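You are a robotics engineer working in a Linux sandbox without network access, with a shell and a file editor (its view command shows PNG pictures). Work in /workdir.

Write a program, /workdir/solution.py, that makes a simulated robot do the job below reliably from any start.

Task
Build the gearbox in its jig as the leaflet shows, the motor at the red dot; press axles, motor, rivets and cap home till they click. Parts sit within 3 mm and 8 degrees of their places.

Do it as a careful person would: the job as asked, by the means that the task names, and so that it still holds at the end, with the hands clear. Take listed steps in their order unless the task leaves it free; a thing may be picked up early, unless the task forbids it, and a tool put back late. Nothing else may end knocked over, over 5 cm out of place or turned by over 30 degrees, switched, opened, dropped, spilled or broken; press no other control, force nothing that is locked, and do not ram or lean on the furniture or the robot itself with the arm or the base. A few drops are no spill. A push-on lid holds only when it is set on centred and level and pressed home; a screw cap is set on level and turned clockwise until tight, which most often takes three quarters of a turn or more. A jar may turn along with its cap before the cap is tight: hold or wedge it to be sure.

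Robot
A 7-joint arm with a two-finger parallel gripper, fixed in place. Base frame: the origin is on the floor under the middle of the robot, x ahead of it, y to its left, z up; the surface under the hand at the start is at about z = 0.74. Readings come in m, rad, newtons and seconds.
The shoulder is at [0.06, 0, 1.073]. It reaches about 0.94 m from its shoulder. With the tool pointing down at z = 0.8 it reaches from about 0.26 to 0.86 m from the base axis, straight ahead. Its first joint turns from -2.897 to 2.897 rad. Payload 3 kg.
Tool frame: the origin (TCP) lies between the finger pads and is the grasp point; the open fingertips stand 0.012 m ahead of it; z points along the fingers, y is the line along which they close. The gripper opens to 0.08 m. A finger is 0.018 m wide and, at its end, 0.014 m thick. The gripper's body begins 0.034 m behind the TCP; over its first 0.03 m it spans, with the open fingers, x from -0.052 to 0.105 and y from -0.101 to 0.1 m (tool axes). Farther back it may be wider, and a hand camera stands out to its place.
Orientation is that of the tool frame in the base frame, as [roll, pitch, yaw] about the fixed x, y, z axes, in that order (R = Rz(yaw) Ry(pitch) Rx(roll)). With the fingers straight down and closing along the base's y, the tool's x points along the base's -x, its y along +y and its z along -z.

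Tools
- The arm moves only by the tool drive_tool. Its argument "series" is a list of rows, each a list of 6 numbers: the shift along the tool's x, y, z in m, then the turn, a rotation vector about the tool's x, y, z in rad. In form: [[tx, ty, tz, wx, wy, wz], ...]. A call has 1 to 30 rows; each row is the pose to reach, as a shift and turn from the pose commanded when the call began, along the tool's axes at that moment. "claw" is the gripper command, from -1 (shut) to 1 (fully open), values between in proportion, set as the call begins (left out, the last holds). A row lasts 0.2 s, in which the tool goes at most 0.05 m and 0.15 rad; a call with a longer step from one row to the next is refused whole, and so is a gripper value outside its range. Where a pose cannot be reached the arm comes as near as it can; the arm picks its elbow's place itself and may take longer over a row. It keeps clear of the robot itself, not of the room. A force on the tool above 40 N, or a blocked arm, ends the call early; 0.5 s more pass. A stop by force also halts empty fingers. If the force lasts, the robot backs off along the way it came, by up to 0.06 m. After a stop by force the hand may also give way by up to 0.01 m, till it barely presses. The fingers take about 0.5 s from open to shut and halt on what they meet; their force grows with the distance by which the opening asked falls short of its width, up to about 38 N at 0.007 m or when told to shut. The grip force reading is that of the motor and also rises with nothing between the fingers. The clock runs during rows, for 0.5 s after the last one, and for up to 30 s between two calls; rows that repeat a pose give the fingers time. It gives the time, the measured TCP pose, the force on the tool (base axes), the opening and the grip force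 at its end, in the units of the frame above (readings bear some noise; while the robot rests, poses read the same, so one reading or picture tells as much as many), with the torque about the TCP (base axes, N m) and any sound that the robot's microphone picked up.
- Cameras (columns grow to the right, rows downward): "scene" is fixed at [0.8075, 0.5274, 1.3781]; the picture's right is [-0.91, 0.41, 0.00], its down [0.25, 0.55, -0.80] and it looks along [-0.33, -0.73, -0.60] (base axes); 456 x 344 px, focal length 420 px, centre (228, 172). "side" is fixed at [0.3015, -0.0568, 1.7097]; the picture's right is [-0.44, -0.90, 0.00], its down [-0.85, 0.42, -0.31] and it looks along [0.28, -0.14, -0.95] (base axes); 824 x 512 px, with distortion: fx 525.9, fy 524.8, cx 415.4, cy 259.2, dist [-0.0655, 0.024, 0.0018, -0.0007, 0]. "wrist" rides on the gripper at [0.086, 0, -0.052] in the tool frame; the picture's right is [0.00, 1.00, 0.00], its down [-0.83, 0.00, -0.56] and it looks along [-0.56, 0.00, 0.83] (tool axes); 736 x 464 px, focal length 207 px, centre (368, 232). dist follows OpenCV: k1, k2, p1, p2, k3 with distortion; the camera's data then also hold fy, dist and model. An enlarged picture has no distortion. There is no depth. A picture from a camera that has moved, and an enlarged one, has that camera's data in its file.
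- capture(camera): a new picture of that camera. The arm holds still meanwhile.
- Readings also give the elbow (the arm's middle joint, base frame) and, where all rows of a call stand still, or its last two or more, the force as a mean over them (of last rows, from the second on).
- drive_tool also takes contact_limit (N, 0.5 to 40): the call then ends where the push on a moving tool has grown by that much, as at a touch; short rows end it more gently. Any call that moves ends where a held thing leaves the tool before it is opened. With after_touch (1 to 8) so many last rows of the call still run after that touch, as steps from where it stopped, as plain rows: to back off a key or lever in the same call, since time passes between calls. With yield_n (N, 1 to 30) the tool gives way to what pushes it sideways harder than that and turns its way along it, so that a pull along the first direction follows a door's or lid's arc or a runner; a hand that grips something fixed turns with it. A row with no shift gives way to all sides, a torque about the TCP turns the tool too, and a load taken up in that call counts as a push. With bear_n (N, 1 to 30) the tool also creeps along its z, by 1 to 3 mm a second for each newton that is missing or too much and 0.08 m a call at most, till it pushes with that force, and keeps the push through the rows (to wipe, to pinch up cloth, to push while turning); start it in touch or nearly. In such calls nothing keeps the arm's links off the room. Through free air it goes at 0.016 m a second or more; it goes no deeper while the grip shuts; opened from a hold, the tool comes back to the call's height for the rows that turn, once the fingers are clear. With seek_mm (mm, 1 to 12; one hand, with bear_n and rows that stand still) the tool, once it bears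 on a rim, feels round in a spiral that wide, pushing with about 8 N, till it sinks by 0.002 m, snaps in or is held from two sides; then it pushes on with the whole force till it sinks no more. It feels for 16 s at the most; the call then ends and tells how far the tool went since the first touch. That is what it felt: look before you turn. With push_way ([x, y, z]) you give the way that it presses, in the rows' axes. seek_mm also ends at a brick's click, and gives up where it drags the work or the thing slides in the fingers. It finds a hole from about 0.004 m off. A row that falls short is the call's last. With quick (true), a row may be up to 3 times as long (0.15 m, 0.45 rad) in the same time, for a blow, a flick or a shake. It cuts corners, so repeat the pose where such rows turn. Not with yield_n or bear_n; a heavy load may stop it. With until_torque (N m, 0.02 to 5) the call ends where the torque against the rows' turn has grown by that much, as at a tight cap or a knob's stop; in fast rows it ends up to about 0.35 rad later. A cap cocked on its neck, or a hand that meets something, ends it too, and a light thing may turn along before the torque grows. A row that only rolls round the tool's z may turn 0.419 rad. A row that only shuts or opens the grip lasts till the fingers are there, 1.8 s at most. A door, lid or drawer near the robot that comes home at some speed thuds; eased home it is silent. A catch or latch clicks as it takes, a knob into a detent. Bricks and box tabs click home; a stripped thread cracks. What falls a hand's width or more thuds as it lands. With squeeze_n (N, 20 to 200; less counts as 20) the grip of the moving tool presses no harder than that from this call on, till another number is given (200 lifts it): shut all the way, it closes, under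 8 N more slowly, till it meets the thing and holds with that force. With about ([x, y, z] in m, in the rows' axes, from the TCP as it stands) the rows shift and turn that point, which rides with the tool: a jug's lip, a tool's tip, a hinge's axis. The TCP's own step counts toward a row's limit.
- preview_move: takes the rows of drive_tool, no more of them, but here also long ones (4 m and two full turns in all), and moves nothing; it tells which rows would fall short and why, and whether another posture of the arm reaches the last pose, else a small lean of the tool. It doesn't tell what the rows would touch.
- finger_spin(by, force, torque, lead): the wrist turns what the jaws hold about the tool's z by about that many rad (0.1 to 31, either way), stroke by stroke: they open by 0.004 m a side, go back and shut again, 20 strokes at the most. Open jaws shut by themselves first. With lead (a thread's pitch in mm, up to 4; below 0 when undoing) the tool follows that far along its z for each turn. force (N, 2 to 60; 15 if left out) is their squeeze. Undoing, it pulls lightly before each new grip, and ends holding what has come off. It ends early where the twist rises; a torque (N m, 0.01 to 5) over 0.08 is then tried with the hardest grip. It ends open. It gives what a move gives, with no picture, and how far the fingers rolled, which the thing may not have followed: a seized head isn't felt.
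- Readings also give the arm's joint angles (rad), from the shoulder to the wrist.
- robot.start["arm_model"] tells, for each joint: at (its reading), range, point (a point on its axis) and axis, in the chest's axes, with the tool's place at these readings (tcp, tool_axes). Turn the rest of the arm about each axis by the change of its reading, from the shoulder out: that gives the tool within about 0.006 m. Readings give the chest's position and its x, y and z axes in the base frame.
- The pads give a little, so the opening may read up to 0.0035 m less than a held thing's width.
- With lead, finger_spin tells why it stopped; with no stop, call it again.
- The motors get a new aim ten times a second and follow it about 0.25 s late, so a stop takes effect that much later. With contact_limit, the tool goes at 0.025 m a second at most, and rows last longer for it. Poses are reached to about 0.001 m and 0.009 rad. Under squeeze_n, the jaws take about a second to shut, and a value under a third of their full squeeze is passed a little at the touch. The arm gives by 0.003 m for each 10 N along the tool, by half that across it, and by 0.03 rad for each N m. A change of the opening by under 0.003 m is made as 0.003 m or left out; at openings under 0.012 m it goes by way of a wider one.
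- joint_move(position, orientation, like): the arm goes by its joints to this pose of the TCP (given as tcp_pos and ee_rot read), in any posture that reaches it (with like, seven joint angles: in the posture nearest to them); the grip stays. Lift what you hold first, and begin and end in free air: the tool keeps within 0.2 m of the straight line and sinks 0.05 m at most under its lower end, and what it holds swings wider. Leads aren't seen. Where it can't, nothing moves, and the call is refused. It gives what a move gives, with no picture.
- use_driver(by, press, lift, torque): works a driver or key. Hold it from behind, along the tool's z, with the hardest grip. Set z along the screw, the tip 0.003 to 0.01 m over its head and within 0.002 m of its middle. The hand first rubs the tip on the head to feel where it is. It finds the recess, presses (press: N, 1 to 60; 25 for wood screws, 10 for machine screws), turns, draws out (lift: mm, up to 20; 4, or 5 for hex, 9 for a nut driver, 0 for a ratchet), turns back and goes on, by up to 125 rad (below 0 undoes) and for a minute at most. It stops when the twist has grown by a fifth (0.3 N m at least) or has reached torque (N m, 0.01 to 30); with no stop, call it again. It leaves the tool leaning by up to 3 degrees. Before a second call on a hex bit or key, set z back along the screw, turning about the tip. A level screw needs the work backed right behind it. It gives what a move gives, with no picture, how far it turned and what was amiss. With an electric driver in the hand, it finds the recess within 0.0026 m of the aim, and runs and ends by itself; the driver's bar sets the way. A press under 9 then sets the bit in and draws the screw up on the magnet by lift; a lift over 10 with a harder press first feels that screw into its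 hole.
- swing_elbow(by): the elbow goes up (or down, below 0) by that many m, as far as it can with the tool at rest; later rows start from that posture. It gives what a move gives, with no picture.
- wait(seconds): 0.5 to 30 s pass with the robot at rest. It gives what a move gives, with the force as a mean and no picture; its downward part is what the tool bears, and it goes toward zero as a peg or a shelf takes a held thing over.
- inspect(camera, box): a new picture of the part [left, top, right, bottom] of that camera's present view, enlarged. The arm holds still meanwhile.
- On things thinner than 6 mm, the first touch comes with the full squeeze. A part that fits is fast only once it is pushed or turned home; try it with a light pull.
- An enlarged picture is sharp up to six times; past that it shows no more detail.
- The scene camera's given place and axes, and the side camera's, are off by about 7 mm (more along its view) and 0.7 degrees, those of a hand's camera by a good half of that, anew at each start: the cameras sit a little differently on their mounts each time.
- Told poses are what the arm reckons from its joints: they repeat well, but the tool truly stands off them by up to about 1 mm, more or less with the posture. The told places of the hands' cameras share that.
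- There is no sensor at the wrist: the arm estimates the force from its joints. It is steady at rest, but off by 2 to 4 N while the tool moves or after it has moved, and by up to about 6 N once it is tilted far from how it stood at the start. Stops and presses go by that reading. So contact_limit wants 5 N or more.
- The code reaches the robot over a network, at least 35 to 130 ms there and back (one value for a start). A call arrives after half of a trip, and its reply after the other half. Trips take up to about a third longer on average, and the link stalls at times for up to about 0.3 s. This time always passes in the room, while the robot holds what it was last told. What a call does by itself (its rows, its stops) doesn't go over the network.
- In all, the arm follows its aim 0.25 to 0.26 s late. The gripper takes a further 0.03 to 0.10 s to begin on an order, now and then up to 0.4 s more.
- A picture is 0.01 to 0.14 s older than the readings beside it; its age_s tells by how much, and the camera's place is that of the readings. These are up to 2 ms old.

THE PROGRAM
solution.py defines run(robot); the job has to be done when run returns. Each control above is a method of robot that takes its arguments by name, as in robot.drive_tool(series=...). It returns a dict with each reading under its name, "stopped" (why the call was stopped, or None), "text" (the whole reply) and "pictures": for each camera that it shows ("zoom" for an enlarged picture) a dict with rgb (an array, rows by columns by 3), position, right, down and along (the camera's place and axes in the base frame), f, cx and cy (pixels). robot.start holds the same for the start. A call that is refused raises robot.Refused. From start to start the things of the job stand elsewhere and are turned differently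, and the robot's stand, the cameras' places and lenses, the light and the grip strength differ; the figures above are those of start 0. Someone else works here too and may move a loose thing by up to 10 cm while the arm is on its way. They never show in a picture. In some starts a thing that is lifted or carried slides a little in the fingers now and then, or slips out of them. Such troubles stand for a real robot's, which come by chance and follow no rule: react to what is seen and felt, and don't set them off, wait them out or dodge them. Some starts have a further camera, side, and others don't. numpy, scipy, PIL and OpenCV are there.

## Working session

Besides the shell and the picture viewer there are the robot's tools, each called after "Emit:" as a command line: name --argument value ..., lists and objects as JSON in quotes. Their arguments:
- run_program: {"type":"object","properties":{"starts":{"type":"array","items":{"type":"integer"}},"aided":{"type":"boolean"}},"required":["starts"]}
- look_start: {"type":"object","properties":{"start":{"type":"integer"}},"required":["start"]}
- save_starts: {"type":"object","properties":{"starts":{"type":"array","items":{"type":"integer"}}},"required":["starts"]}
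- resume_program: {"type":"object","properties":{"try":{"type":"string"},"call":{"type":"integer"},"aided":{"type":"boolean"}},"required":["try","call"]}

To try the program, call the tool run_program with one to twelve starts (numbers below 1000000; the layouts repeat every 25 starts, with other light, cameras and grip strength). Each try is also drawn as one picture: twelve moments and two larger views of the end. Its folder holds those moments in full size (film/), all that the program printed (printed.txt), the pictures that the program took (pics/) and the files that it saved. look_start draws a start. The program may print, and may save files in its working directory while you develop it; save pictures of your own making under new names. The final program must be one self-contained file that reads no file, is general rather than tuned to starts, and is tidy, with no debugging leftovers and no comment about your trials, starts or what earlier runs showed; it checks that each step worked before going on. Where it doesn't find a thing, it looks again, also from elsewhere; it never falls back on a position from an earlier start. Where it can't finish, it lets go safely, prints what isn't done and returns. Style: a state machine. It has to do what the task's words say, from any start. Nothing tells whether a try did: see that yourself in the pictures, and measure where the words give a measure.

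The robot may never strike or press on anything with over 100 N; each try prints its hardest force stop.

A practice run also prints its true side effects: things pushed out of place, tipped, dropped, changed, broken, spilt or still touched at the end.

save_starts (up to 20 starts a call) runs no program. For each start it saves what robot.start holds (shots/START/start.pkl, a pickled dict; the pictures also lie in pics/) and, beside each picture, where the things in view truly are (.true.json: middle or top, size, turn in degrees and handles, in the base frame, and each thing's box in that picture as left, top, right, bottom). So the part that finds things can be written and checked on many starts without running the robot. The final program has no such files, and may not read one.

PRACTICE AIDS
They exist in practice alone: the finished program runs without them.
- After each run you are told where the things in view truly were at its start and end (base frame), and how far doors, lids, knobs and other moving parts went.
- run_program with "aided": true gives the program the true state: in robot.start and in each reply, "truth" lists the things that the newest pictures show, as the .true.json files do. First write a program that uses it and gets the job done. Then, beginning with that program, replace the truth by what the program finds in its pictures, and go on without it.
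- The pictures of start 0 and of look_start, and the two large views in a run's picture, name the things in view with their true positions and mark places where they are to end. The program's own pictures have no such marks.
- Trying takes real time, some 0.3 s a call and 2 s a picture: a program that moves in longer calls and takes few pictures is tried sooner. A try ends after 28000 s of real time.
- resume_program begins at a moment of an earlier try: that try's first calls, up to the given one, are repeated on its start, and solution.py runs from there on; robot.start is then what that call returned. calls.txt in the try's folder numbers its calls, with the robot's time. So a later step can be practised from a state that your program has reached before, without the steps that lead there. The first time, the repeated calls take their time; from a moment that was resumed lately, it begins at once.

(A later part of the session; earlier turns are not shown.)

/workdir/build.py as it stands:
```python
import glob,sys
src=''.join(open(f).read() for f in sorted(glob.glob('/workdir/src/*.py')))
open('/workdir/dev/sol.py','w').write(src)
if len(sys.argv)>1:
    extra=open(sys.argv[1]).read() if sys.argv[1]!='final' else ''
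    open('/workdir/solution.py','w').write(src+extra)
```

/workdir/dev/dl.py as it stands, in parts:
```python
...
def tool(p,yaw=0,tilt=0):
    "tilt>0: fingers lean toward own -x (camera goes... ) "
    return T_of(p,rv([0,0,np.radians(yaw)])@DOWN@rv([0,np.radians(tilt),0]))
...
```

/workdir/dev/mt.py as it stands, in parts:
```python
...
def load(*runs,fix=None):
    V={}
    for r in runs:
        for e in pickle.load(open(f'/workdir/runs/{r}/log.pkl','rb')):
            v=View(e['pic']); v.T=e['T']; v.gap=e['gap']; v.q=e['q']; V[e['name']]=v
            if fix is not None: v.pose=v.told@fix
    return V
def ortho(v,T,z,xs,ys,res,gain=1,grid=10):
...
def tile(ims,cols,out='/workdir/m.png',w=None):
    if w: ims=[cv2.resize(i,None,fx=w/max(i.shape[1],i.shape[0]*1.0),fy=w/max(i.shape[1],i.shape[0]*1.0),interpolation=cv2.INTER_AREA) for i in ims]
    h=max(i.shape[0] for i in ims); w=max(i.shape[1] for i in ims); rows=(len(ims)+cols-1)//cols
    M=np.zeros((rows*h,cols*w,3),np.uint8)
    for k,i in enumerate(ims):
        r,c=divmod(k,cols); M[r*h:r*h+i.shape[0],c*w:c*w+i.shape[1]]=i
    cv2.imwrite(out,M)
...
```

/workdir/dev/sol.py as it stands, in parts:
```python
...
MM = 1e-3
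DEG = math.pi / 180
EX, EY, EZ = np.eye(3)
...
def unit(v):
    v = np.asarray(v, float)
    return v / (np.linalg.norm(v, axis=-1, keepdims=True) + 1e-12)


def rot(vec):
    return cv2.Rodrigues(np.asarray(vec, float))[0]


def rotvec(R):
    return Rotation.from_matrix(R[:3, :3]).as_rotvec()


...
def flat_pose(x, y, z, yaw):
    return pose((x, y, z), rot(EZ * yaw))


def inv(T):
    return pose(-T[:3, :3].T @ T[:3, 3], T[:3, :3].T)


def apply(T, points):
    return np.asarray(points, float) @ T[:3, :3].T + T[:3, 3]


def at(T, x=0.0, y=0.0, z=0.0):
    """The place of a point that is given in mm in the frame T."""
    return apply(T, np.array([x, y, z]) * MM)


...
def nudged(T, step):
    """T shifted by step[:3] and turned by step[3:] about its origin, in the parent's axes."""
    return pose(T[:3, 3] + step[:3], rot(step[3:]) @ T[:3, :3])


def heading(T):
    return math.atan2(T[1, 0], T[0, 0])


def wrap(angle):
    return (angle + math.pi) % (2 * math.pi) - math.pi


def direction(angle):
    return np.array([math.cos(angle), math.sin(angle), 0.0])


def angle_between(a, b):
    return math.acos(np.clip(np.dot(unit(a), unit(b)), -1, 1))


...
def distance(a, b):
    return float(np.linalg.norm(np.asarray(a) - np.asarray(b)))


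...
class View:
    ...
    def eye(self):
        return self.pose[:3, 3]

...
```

View /workdir/m.png

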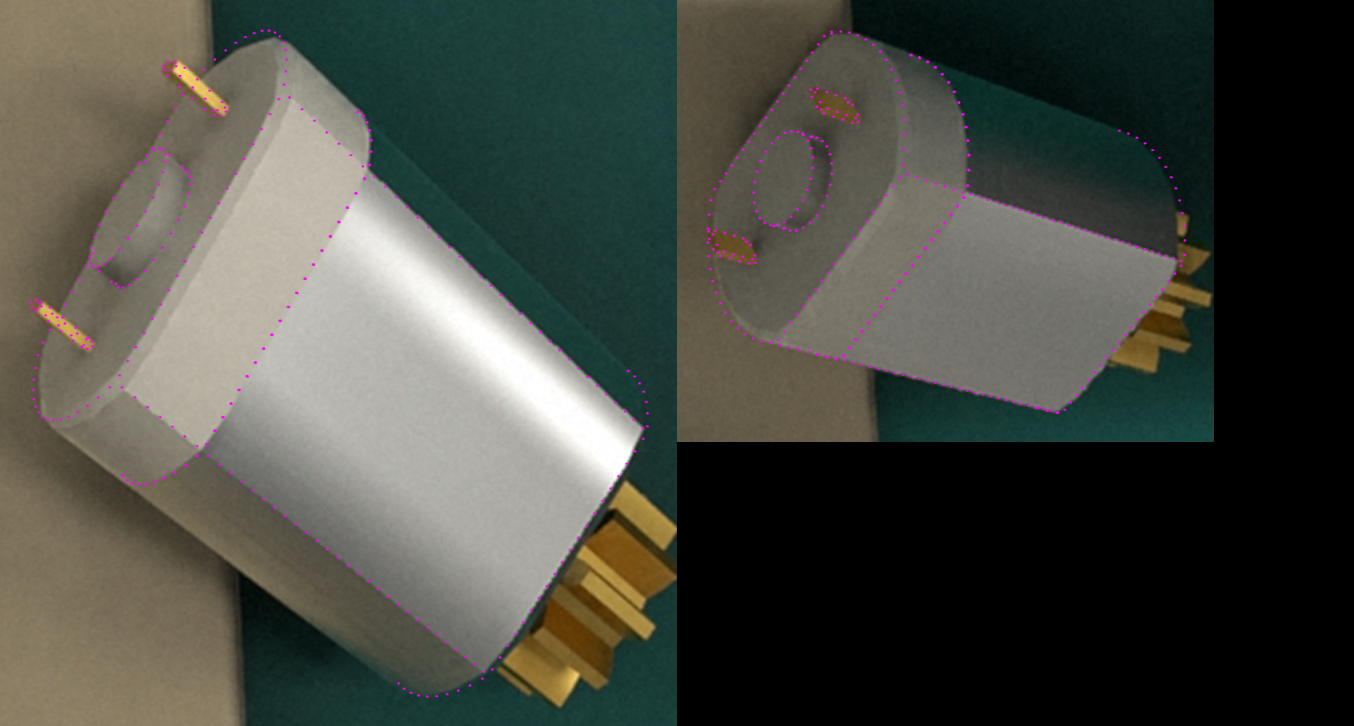

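```bash
cd /workdir
cat > src/e_arm.py <<'E'
# ---------------------------------------------------------------- the arm

DOWN = np.diag([-1.0, 1.0, -1.0])
PAD = 9 * MM
TIP = 12 * MM


def turn_matrices(axis, angles):
    K = np.cross(np.eye(3), axis)
    return np.eye(3) + np.sin(angles)[:, None, None] * K + (1 - np.cos(angles))[:, None, None] * (K @ K)


def tool_axes(yaw, lean=(0.0, 0.0, 0.0)):
    """The fingers point down, with the camera on the side of -x turned by yaw; then the tool turns by lean."""
    return rot(lean) @ rot(EZ * yaw) @ DOWN


def yaw_and_lean(R):
    across = np.cross(-EZ, R[:3, 2])
    lean = unit(across) * angle_between(-EZ, R[:3, 2])
    return heading(rot(-lean) @ R[:3, :3] @ DOWN), lean


class Kinematics:
    """The arm's joints, from the model that the robot gives of itself."""

    def __init__(self, start):
        model = start["arm_model"]
        chest = pose(start["chest position"], np.array(start["chest axes"]).T)
        self.rest = np.array(model["at"])
        self.limits = np.array(model["range"])
        self.points = apply(chest, model["point"])
        self.axes = unit(np.array(model["axis"]) @ chest[:3, :3].T)
        self.tool = chest @ pose(model["tcp"], Rotation.from_matrix(np.array(model["tool_axes"]).T).as_matrix())
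        self.shoulder = self.points[0]

    def forward(self, q):
        """The tool's axes and place, and each joint's point and axis, for rows of joint angles."""
        R, p = np.tile(np.eye(3), (len(q), 1, 1)), np.zeros((len(q), 3))
        points, axes = [], []
        for point, axis, angles in zip(self.points, self.axes, (q - self.rest).T):
            points.append(R @ point + p)
            axes.append(R @ axis)
            R = R @ turn_matrices(axis, angles)
            p = points[-1] - R @ point
        return R @ self.tool[:3, :3], R @ self.tool[:3, 3] + p, np.stack(points, 1), np.stack(axes, 1)

    def bearing(self, p):
        return np.arctan2(p[..., 1] - self.shoulder[1], p[..., 0] - self.shoulder[0])

    def solve(self, goals):
        """Joint angles with the elbow up, their least distance from a limit, and the joints' points."""
        goals = np.asarray(goals)
        bearing = self.bearing(goals[:, :3, 3] - 0.2 * goals[:, :3, 2])
        q = np.tile([0.0, 0.5, 0.0, 1.7, 0.0, 0.95, 0.0], (len(goals), 1))
        q[:, 0] = bearing
        q[:, 6] = bearing - np.arctan2(-goals[:, 1, 0] - goals[:, 0, 1], goals[:, 1, 1] - goals[:, 0, 0])
        free = [0, 1, 3, 4, 5, 6]
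        for _ in range(16):
            R, p, points, axes = self.forward(q)
            miss = np.hstack([goals[:, :3, 3] - p,
                              0.3 * Rotation.from_matrix(goals[:, :3, :3] @ R.transpose(0, 2, 1)).as_rotvec()])
            J = np.concatenate([np.cross(axes, p[:, None] - points), 0.3 * axes], 2)[:, free]
            step = np.linalg.solve(J @ J.transpose(0, 2, 1) + 1e-4 * np.eye(6), J @ miss[..., None])[..., 0]
            q[:, free] += step / np.maximum(1, np.abs(step).max(1, keepdims=True) / 0.4)
            q[:, 3] = np.maximum(q[:, 3], 0.5)
        middle = self.limits.mean(1)
        q = middle + wrap(q - middle)
        room = np.minimum(q - self.limits[:, 0], self.limits[:, 1] - q).min(1)
        room = np.minimum(room, q[:, 3] - 0.55)
        return q, np.where(np.linalg.norm(miss, axis=1) < 1e-3, room, -1.0), points


class Arm:
    """Moves the tool through poses in the base frame and keeps track of the pose that it aims at."""

    def __init__(self, robot):
        self.robot = robot
        self.joints = Kinematics(robot.start)
        self.reading = robot.start
        self.aim = self.pose
        self.doubt = 1.0
        self.sounds = []

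    @property
    def pose(self):
        return pose(self.reading["tcp_pos"], Rotation.from_euler("xyz", self.reading["ee_rot"]).as_matrix())

    @property
    def gap(self):
        return self.reading["finger_gap"]

    def drive(self, poses, gap=None, **options):
        """One call through the poses; tells why it was stopped, if it was."""
        steps = [inv(self.aim) @ T for T in poses]
        if gap is not None:
            options["claw"] = float(np.clip(gap / 0.04 - 1, -1, 1))
        self.reading = self.robot.drive_tool(series=[[*S[:3, 3], *rotvec(S)] for S in steps], **options)
        if self.reading.get("heard"):
            self.sounds.append(self.reading["heard"])
        stopped, now = self.reading["stopped"], self.pose
        pressed = "bear_n" in options or "contact_limit" in options
        if not stopped and not pressed and self.off(poses[-1]) > 1:
            stopped = "fell short"
        if stopped or "bear_n" in options:
            self.aim, self.doubt = now, 2.0
        elif pressed:
            self.aim = poses[-1]
        else:
            share = self.doubt / (self.doubt + 1)
            error = np.r_[now[:3, 3] - poses[-1][:3, 3], rotvec(now @ inv(poses[-1]))]
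            self.aim, self.doubt = nudged(poses[-1], share * error), share + 0.03
        return stopped

    def off(self, T):
        """How far the tool stands from a pose, as a share of what is usual at most."""
        now = self.pose
        return max(distance(now[:3, 3], T[:3, 3]) / (3 * MM), np.linalg.norm(rotvec(now @ inv(T))) / (1.5 * DEG))

    def follow(self, poses, **options):
        poses = list(poses)
        while poses:
            turned = np.cumsum([np.linalg.norm(rotvec(inv(a) @ b)) for a, b in zip([self.aim] + poses, poses)])
            count = min(30, int((turned < 2.8).sum()))
            stopped = self.drive(poses[:count], **options)
            if stopped:
                return stopped
            poses = poses[count:]
        return None

    def path(self, goals, speed=0.04):
        """Evenly timed poses from the present aim through the goals, setting off and arriving gently."""
        stations = [self.aim, *goals]
        q = self.joints.solve(stations)[0]
        q[0] = self.reading["joint angles"]
        knots = []
        for T, angles in zip(stations, q):
            yaw, lean = yaw_and_lean(T)
            unwound = angles[0] + angles[2] - angles[6]
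            offset = T[:3, 3] - self.joints.shoulder
            knots.append([math.hypot(*offset[:2]), self.joints.bearing(T[:3, 3]), offset[2],
                          unwound + wrap(yaw - unwound), *lean[:2]])
        knots = np.array(knots)
        change = np.diff(knots, axis=0)
        shift = np.linalg.norm(change[:, :3] * np.column_stack([np.ones(len(change)), knots[1:, 0], np.ones(len(change))]), axis=1)
        turn = np.abs(change[:, 3]) + np.linalg.norm(change[:, 4:], axis=1)
        rows = np.maximum(np.maximum(shift / speed, turn / 0.135), 1e-3)
        times = np.r_[0, np.cumsum(rows)]
        count = math.ceil(times[-1])
        even = np.linspace(0, times[-1], count + 1)
        eased = np.convolve(np.r_[0, even, times[-1], times[-1]], [0.25, 0.5, 0.25], "valid")
        poses = []
        for t in eased:
            reach, bearing, height, yaw, *lean = (np.interp(t, times, column) for column in knots.T)
            poses.append(pose(self.joints.shoulder + reach * direction(bearing) + height * EZ, tool_axes(yaw, (*lean, 0))))
        return poses

    def move(self, *goals, speed=0.04, **options):
        return self.follow(self.path(goals, speed), **options)

    def creep(self, goal, limit=8.0, step=1.0 * MM):
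        """Goes straight to a pose in short rows; stops at a touch."""
        origin = self.aim
        change = np.r_[goal[:3, 3] - origin[:3, 3], rotvec(goal @ inv(origin))]
        count = max(1, math.ceil(np.linalg.norm(change[:3]) / step))
        return self.follow([nudged(origin, change * (i + 1) / count) for i in range(count)], contact_limit=limit)

    def grip(self, gap, **options):
        return self.drive([self.aim], gap=gap, **options)
E
python build.py && cat > dev/t_ik.py <<'E'
from mt import *
import time
st=pickle.load(open('/workdir/shots/0/start.pkl','rb'))
K=Kinematics(st)
V=load('007_start0')
for n,v in list(V.items())[:24:3]:
    R,p,pts,ax=K.forward(np.array([v.q])); print(n,(p[0]-v.T[:3,3])*1000,rotvec(R[0]@v.T[:3,:3].T)/DEG,np.array(v.q),K.solve([v.T])[0][0],K.solve([v.T])[1])
for lean in (-45,-30,-15,0,10,20,30,40,50):
    rs=np.arange(.3,1.0,.005); G=[pose((0.06+r,0,.752),tool_axes(0,(0,-lean*DEG,0))) for r in rs]
    t=time.time(); q,room,_=K.solve(G); ok=room>0.03
    print(lean,rs[ok].min(),rs[ok].max(),q[ok][-1],round(time.time()-t,3))
E
cd dev && python t_ik.py
```

```text
h0_scene [0.014 0.712 0.713] [-0.032 -0.009  0.124] [ 0.335 -0.086 -0.332  2.361 -0.037  0.86   0.026] [-0.001 -0.08   0.     2.362  0.001  0.858 -0.001] [0.675]
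h3_scene [ 0.277 -0.135 -0.116] [ 0.077 -0.039  0.032] [ 0.81  -1.161 -1.086  2.758 -2.386  0.454  1.515] [-0.319 -0.416  0.     2.971 -0.452 -0.762  0.249] [-0.186]
case_obl [-0.219 -0.343 -0.144] [-0.014  0.069 -0.044] [ 1.648 -0.674 -2.068  2.492 -1.171  0.641  0.557] [-0.249  0.276  0.     2.596 -0.011  0.267 -0.236] [0.441]
rivet_top [0.438 0.352 0.107] [ 0.007 -0.002  0.082] [ 1.681 -0.826 -2.098  2.142 -1.042  0.826  0.26 ] [-0.408  0.426  0.     2.224  0.001  0.491 -0.408] [0.813]
plate_obl [ 0.068 -0.015 -0.184] [-0.007 -0.038 -0.038] [ 1.632 -0.934 -2.19   1.932 -1.038  0.867  0.016] [-0.61   0.584  0.     2.009 -0.007  0.546 -0.603] [1.028]
axle_top [0.223 0.018 0.674] [-0.027 -0.035  0.041] [ 2.145 -1.052 -2.166  1.642 -1.007  1.028  0.325] [-0.212  0.707  0.     1.71  -0.009  0.727 -0.201] [1.02]
roller_obl [ 0.003  0.451 -0.094] [ 0.095 -0.005  0.069] [ 2.133 -0.988 -2.18   1.845 -1.047  0.916  0.469] [-0.139  0.63   0.     1.921 -0.009  0.587 -0.129] [1.098]
gear_top [0.337 0.589 0.461] [ 0.029  0.013 -0.077] [ 2.328 -1.182 -2.21   1.288 -0.962  1.136  0.208] [-0.212  0.904  0.     1.346 -0.003  0.894 -0.208] [0.796]
-45 0.3 0.6250000000000002 [-0.     1.408  0.     0.585 -0.     1.933  0.   ] 0.016
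-30 0.3 0.6800000000000004 [-0.     1.32   0.     0.709 -0.     1.635  0.   ] 0.016
-15 0.3 0.7400000000000004 [-0.     1.339  0.     0.676 -0.     1.388  0.   ] 0.016
0 0.3 0.7950000000000004 [-0.     1.373  0.     0.654  0.     1.114 -0.   ] 0.016
10 0.305 0.8250000000000004 [-0.     1.379  0.     0.692  0.     0.896 -0.   ] 0.016
20 0.38500000000000006 0.8500000000000005 [-0.     1.402  0.     0.713  0.     0.677 -0.   ] 0.016
30 0.5150000000000001 0.8700000000000006 [-0.     1.456  0.     0.691  0.     0.471 -0.   ] 0.016
40 0.6350000000000002 0.8800000000000006 [-0.     1.493  0.     0.713  0.     0.238 -0.   ] 0.016
50 0.7350000000000003 0.8850000000000005 [-0.     1.589  0.     0.633  0.     0.047 -0.   ] 0.016
```

```bash
cd /workdir && cat > dev/e1.py <<'E'


def run(robot):
    import time
    arm = Arm(robot)
    p = np.array([0.43, 0.2, 0.74])
    def probe(tag, R, z0, gap):
        t = time.time()
        arm.move(pose(p + EZ * 0.13, R), gap=gap)
        arm.move(pose(p + EZ * z0 * MM, R))
        f0 = np.array(arm.reading['force'])
        s = arm.creep(pose(p - EZ * 0.005, R), limit=6)
        z = (arm.pose[2, 3] - 0.74) / MM
        print(tag, 'z', round(z, 1), 'F', np.array(arm.reading['force']) - f0, 'tq', arm.reading['ft_torque'], (s or '')[:30], 'q', arm.reading['joint angles'], round(time.time() - t, 1))
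        arm.move(pose(p + EZ * 0.13, R))
    for tilt, z0 in ((0, 22), (20, 25), (35, 25), (45, 28), (55, 38), (65, 48), (80, 62), (-20, 25), (-30, 28), (-40, 45), (-50, 65), (-65, 95)):
        probe(f'tilt {tilt}', tool_axes(90 * DEG) @ rot(EY * tilt * DEG), z0, 0.01)
    for roll, z0 in ((10, 28), (25, 35), (-25, 35), (40, 55)):
        probe(f'roll {roll}', tool_axes(0) @ rot(EX * roll * DEG), z0, 0.01)
    for tilt, roll, z0 in ((40, 15, 42), (40, 30, 62), (-30, 25, 48)):
        probe(f'both {tilt} {roll}', tool_axes(90 * DEG) @ rot(EY * tilt * DEG) @ rot(EX * roll * DEG), z0, 0.01)
E
python build.py dev/e1.py
```

```text
(no output)
```

Emit:
run_program --starts '[0]'

```text
start 0: the program ran to its end; ended at 194 s after 77 calls; force stops 0; side effects: none; picture: runs/013_start0/film.png
truly, at the start (base frame, m): grey gear case middle [0.498, -0.107, 0.757], turned 71.0 degrees; white gear middle [0.76, -0.104, 0.758], turned -89.0 degrees; white gear middle [0.761, -0.154, 0.758], turned -89.0 degrees; white gear middle [0.762, -0.204, 0.758], turned -89.0 degrees; orange output gear middle [0.688, -0.258, 0.762], turned -163.0 degrees; long red sleeve middle [0.619, -0.008, 0.756], turned -57.0 degrees; middle yellow sleeve middle [0.729, -0.353, 0.752], turned -143.0 degrees; short blue sleeve middle [0.755, -0.36, 0.75], turned -95.0 degrees; blue top plate middle [0.569, -0.345, 0.75], turned -91.0 degrees; black feed roller middle [0.693, -0.087, 0.752], turned -121.0 degrees; small motor middle [0.643, -0.067, 0.751], turned 91.0 degrees; black push rivet middle [0.493, -0.217, 0.745], turned -80.0 degrees; black push rivet middle [0.812, -0.291, 0.745], turned -42.0 degrees; black push rivet middle [0.586, -0.424, 0.745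], turned -89.0 degrees; black push rivet middle [0.407, -0.381, 0.745], turned -155.0 degrees; green shaft cap middle [0.643, -0.383, 0.75], turned -6.0 degrees
truly, at the end (base frame, m): grey gear case middle [0.498, -0.107, 0.757], turned 71.0 degrees; white gear middle [0.76, -0.104, 0.758], turned -89.0 degrees; white gear middle [0.761, -0.154, 0.758], turned -89.0 degrees; white gear middle [0.762, -0.204, 0.758], turned -89.0 degrees; orange output gear middle [0.688, -0.258, 0.762], turned -163.0 degrees; long red sleeve middle [0.619, -0.008, 0.756], turned -57.0 degrees; middle yellow sleeve middle [0.729, -0.353, 0.752], turned -143.0 degrees; short blue sleeve middle [0.755, -0.36, 0.75], turned -95.0 degrees; blue top plate middle [0.569, -0.345, 0.75], turned -91.0 degrees; black feed roller middle [0.693, -0.087, 0.752], turned -121.0 degrees; small motor middle [0.643, -0.067, 0.751], turned 91.0 degrees; black push rivet middle [0.493, -0.217, 0.745], turned -80.0 degrees; black push rivet middle [0.812, -0.291, 0.745], turned -42.0 degrees; black push rivet middle [0.586, -0.424, 0.745], turned -89.0 degrees; black push rivet middle [0.407, -0.381, 0.745], turned -155.0 degrees; green shaft cap middle [0.643, -0.383, 0.75], turned -6.0 degrees
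78, -0.597] 2.2
tilt 35 z 15.6 F [-0.3 -0.9  0.4] tq [0.31, -0.28, 0.14] stopped in row 12: the force o q [0.876, 0.508, -0.227, 2.337, -0.531, 0.777, -0.445] 1.9
tilt 45 z 15.3 F [ 0.4  0.  -0.7] tq [0.31, -0.19, 0.24] stopped in row 15: the force o q [0.916, 0.581, -0.211, 2.239, -0.562, 0.97, -0.387] 2.1
tilt 55 z 17.3 F [-0.4 -0.3  0.8] tq [0.4, -0.19, 0.31] stopped in row 23: the force o q [0.949, 0.663, -0.197, 2.135, -0.576, 1.166, -0.363] 2.5
tilt 65 z 28.1 F [ 0.8 -0.3  0.8] tq [0.55, -0.28, 0.27] stopped in row 23: the force o q [0.983, 0.728, -0.19, 2.044, -0.592, 1.351, -0.347] 2.4
tilt 80 z 44.0 F [0.8 0.6 1.2] tq [0.61, -0.26, 0.39] stopped in row 20: the force o q [1.038, 0.857, -0.202, 1.897, -0.613, 1.632, -0.354] 2.3
tilt -20 z 15.0 F [ 0.1  0.7 -0.3] tq [0.05, -0.24, -0.04] stopped in row 13: the force o q [0.62, 0.415, -0.066, 2.505, 1.47, 0.321, -2.445] 2.8
tilt -30 z 15.5 F [-0.6 -0.1 -0.4] tq [0.06, -0.31, -0.14] stopped in row 15: the force o q [0.586, 0.415, -0.124, 2.503, 1.644, 0.513, -2.672] 2.4
tilt -40 z 22.8 F [ 0.8 -0.1 -1.1] tq [0.07, -0.37, -0.1] stopped in row 26: the force o q [0.522, 0.407, -0.147, 2.519, 1.677, 0.688, -2.775] 3.3
tilt -50 z 42.2 F [-0.9  1.   5.3] tq [-0.32, -0.26, -0.2] stopped in row 26: the force o q [0.443, 0.384, -0.168, 2.543, 1.679, 0.892, -2.848] 2.9
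tilt -65 z 70.1 F [-0.1  0.2 -0.6] tq [0.21, -0.35, -0.54] stopped in row 27: the force o q [0.34, 0.394, -0.195, 2.552, 1.648, 1.183, -2.911] 2.8
roll 10 z 16.0 F [ 0.2 -0.6  0.7] tq [0.05, -0.06, 0.0] stopped in row 14: the force o q [0.635, 0.405, -0.129, 2.543, -0.347, 0.298, 0.852] 3.5
roll 25 z 19.8 F [-0.9  0.   1.2] tq [0.22, -0.08, 0.2] stopped in row 18: the force o q [0.674, 0.435, -0.093, 2.421, -0.574, 0.618, 1.11] 2.5
roll -25 z 19.8 F [-1.  -0.8 -0.1] tq [0.17, -0.27, -0.06] stopped in row 18: the force o q [0.452, 0.396, 0.054, 2.51, 1.524, 0.361, -0.984] 2.9
roll 40 z 33.3 F [0.  1.3 0.5] tq [0.2, -0.06, 0.11] stopped in row 25: the force o q [0.677, 0.483, -0.007, 2.293, -0.658, 0.955, 1.222] 3.6
both 40 15 z 19.0 F [-1.2 -0.1  0.3] tq [0.07, -0.11, 0.06] stopped in row 27: the force o q [0.62, 0.49, 0.075, 2.37, -1.047, 0.887, -0.044] 3.6
both 40 30 z 21.6 F [1.2 0.1 1.8] tq [0.14, 0.28, 0.03] stopped in row 13: the force o q [0.642, 0.471, 0.091, 2.443, -1.395, 0.906, 0.244] 3.9
both -30 25 z 21.1 F [-1.6  0.5  0.3] tq [-0.22, -0.14, -0.09] stopped in row 29: the force o q [-0.998, 1.047, 0.976, 2.517, -2.737, 0.417, 0.833] 3.6
```

```bash
cd /workdir
cat > dev/t2.py <<'E'
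from mt import *
fix=pickle.load(open('/workdir/dev/fix0.pkl','rb'))
V=load('007_start0','008_start0','012_start0',fix=fix)
print(list(V))
P=flat_pose(.5691,-.3452,.74,-90.5*DEG)
ims=[ortho(V[n],P,9,(-80,80),(-45,45),.2,1.3) for n in('plate0','plate2')]
for n in ('gear_top','gear_obl','gear_held','axles'): ims.append(cv2.resize(V[n].rgb[:,:,::-1],(714,450)))
tile(ims,2)
E
cd dev; python t2.py
```

```text
['h0_scene', 'h1_scene', 'h2_scene', 'h3_scene', 'h3_side', 'case_top', 'case_obl', 'motor_top', 'motor_obl', 'rivet_top', 'rivet_obl', 'plate_top', 'plate_obl', 'out_top', 'out_obl', 'axle_top', 'axle_obl', 'roller_top', 'roller_obl', 'cap_top', 'cap_obl', 'gear_top', 'gear_obl', 'jig0', 'jig1', 'jig2', 'jig3', 'jig4', 'jig5', 'jig6', 'jig7', 'case0', 'case1', 'case2', 'case3', 'plate0', 'plate1', 'plate2', 'plate3', 'board0', 'board1', 'board2', 'board3', 'board4', 'board5', 'fing80', 'fing60', 'fing40', 'fing20', 'fing0', 'case_held', 'axle_held', 'axle_touch', 'axles', 'gear_held', 'gears']
```

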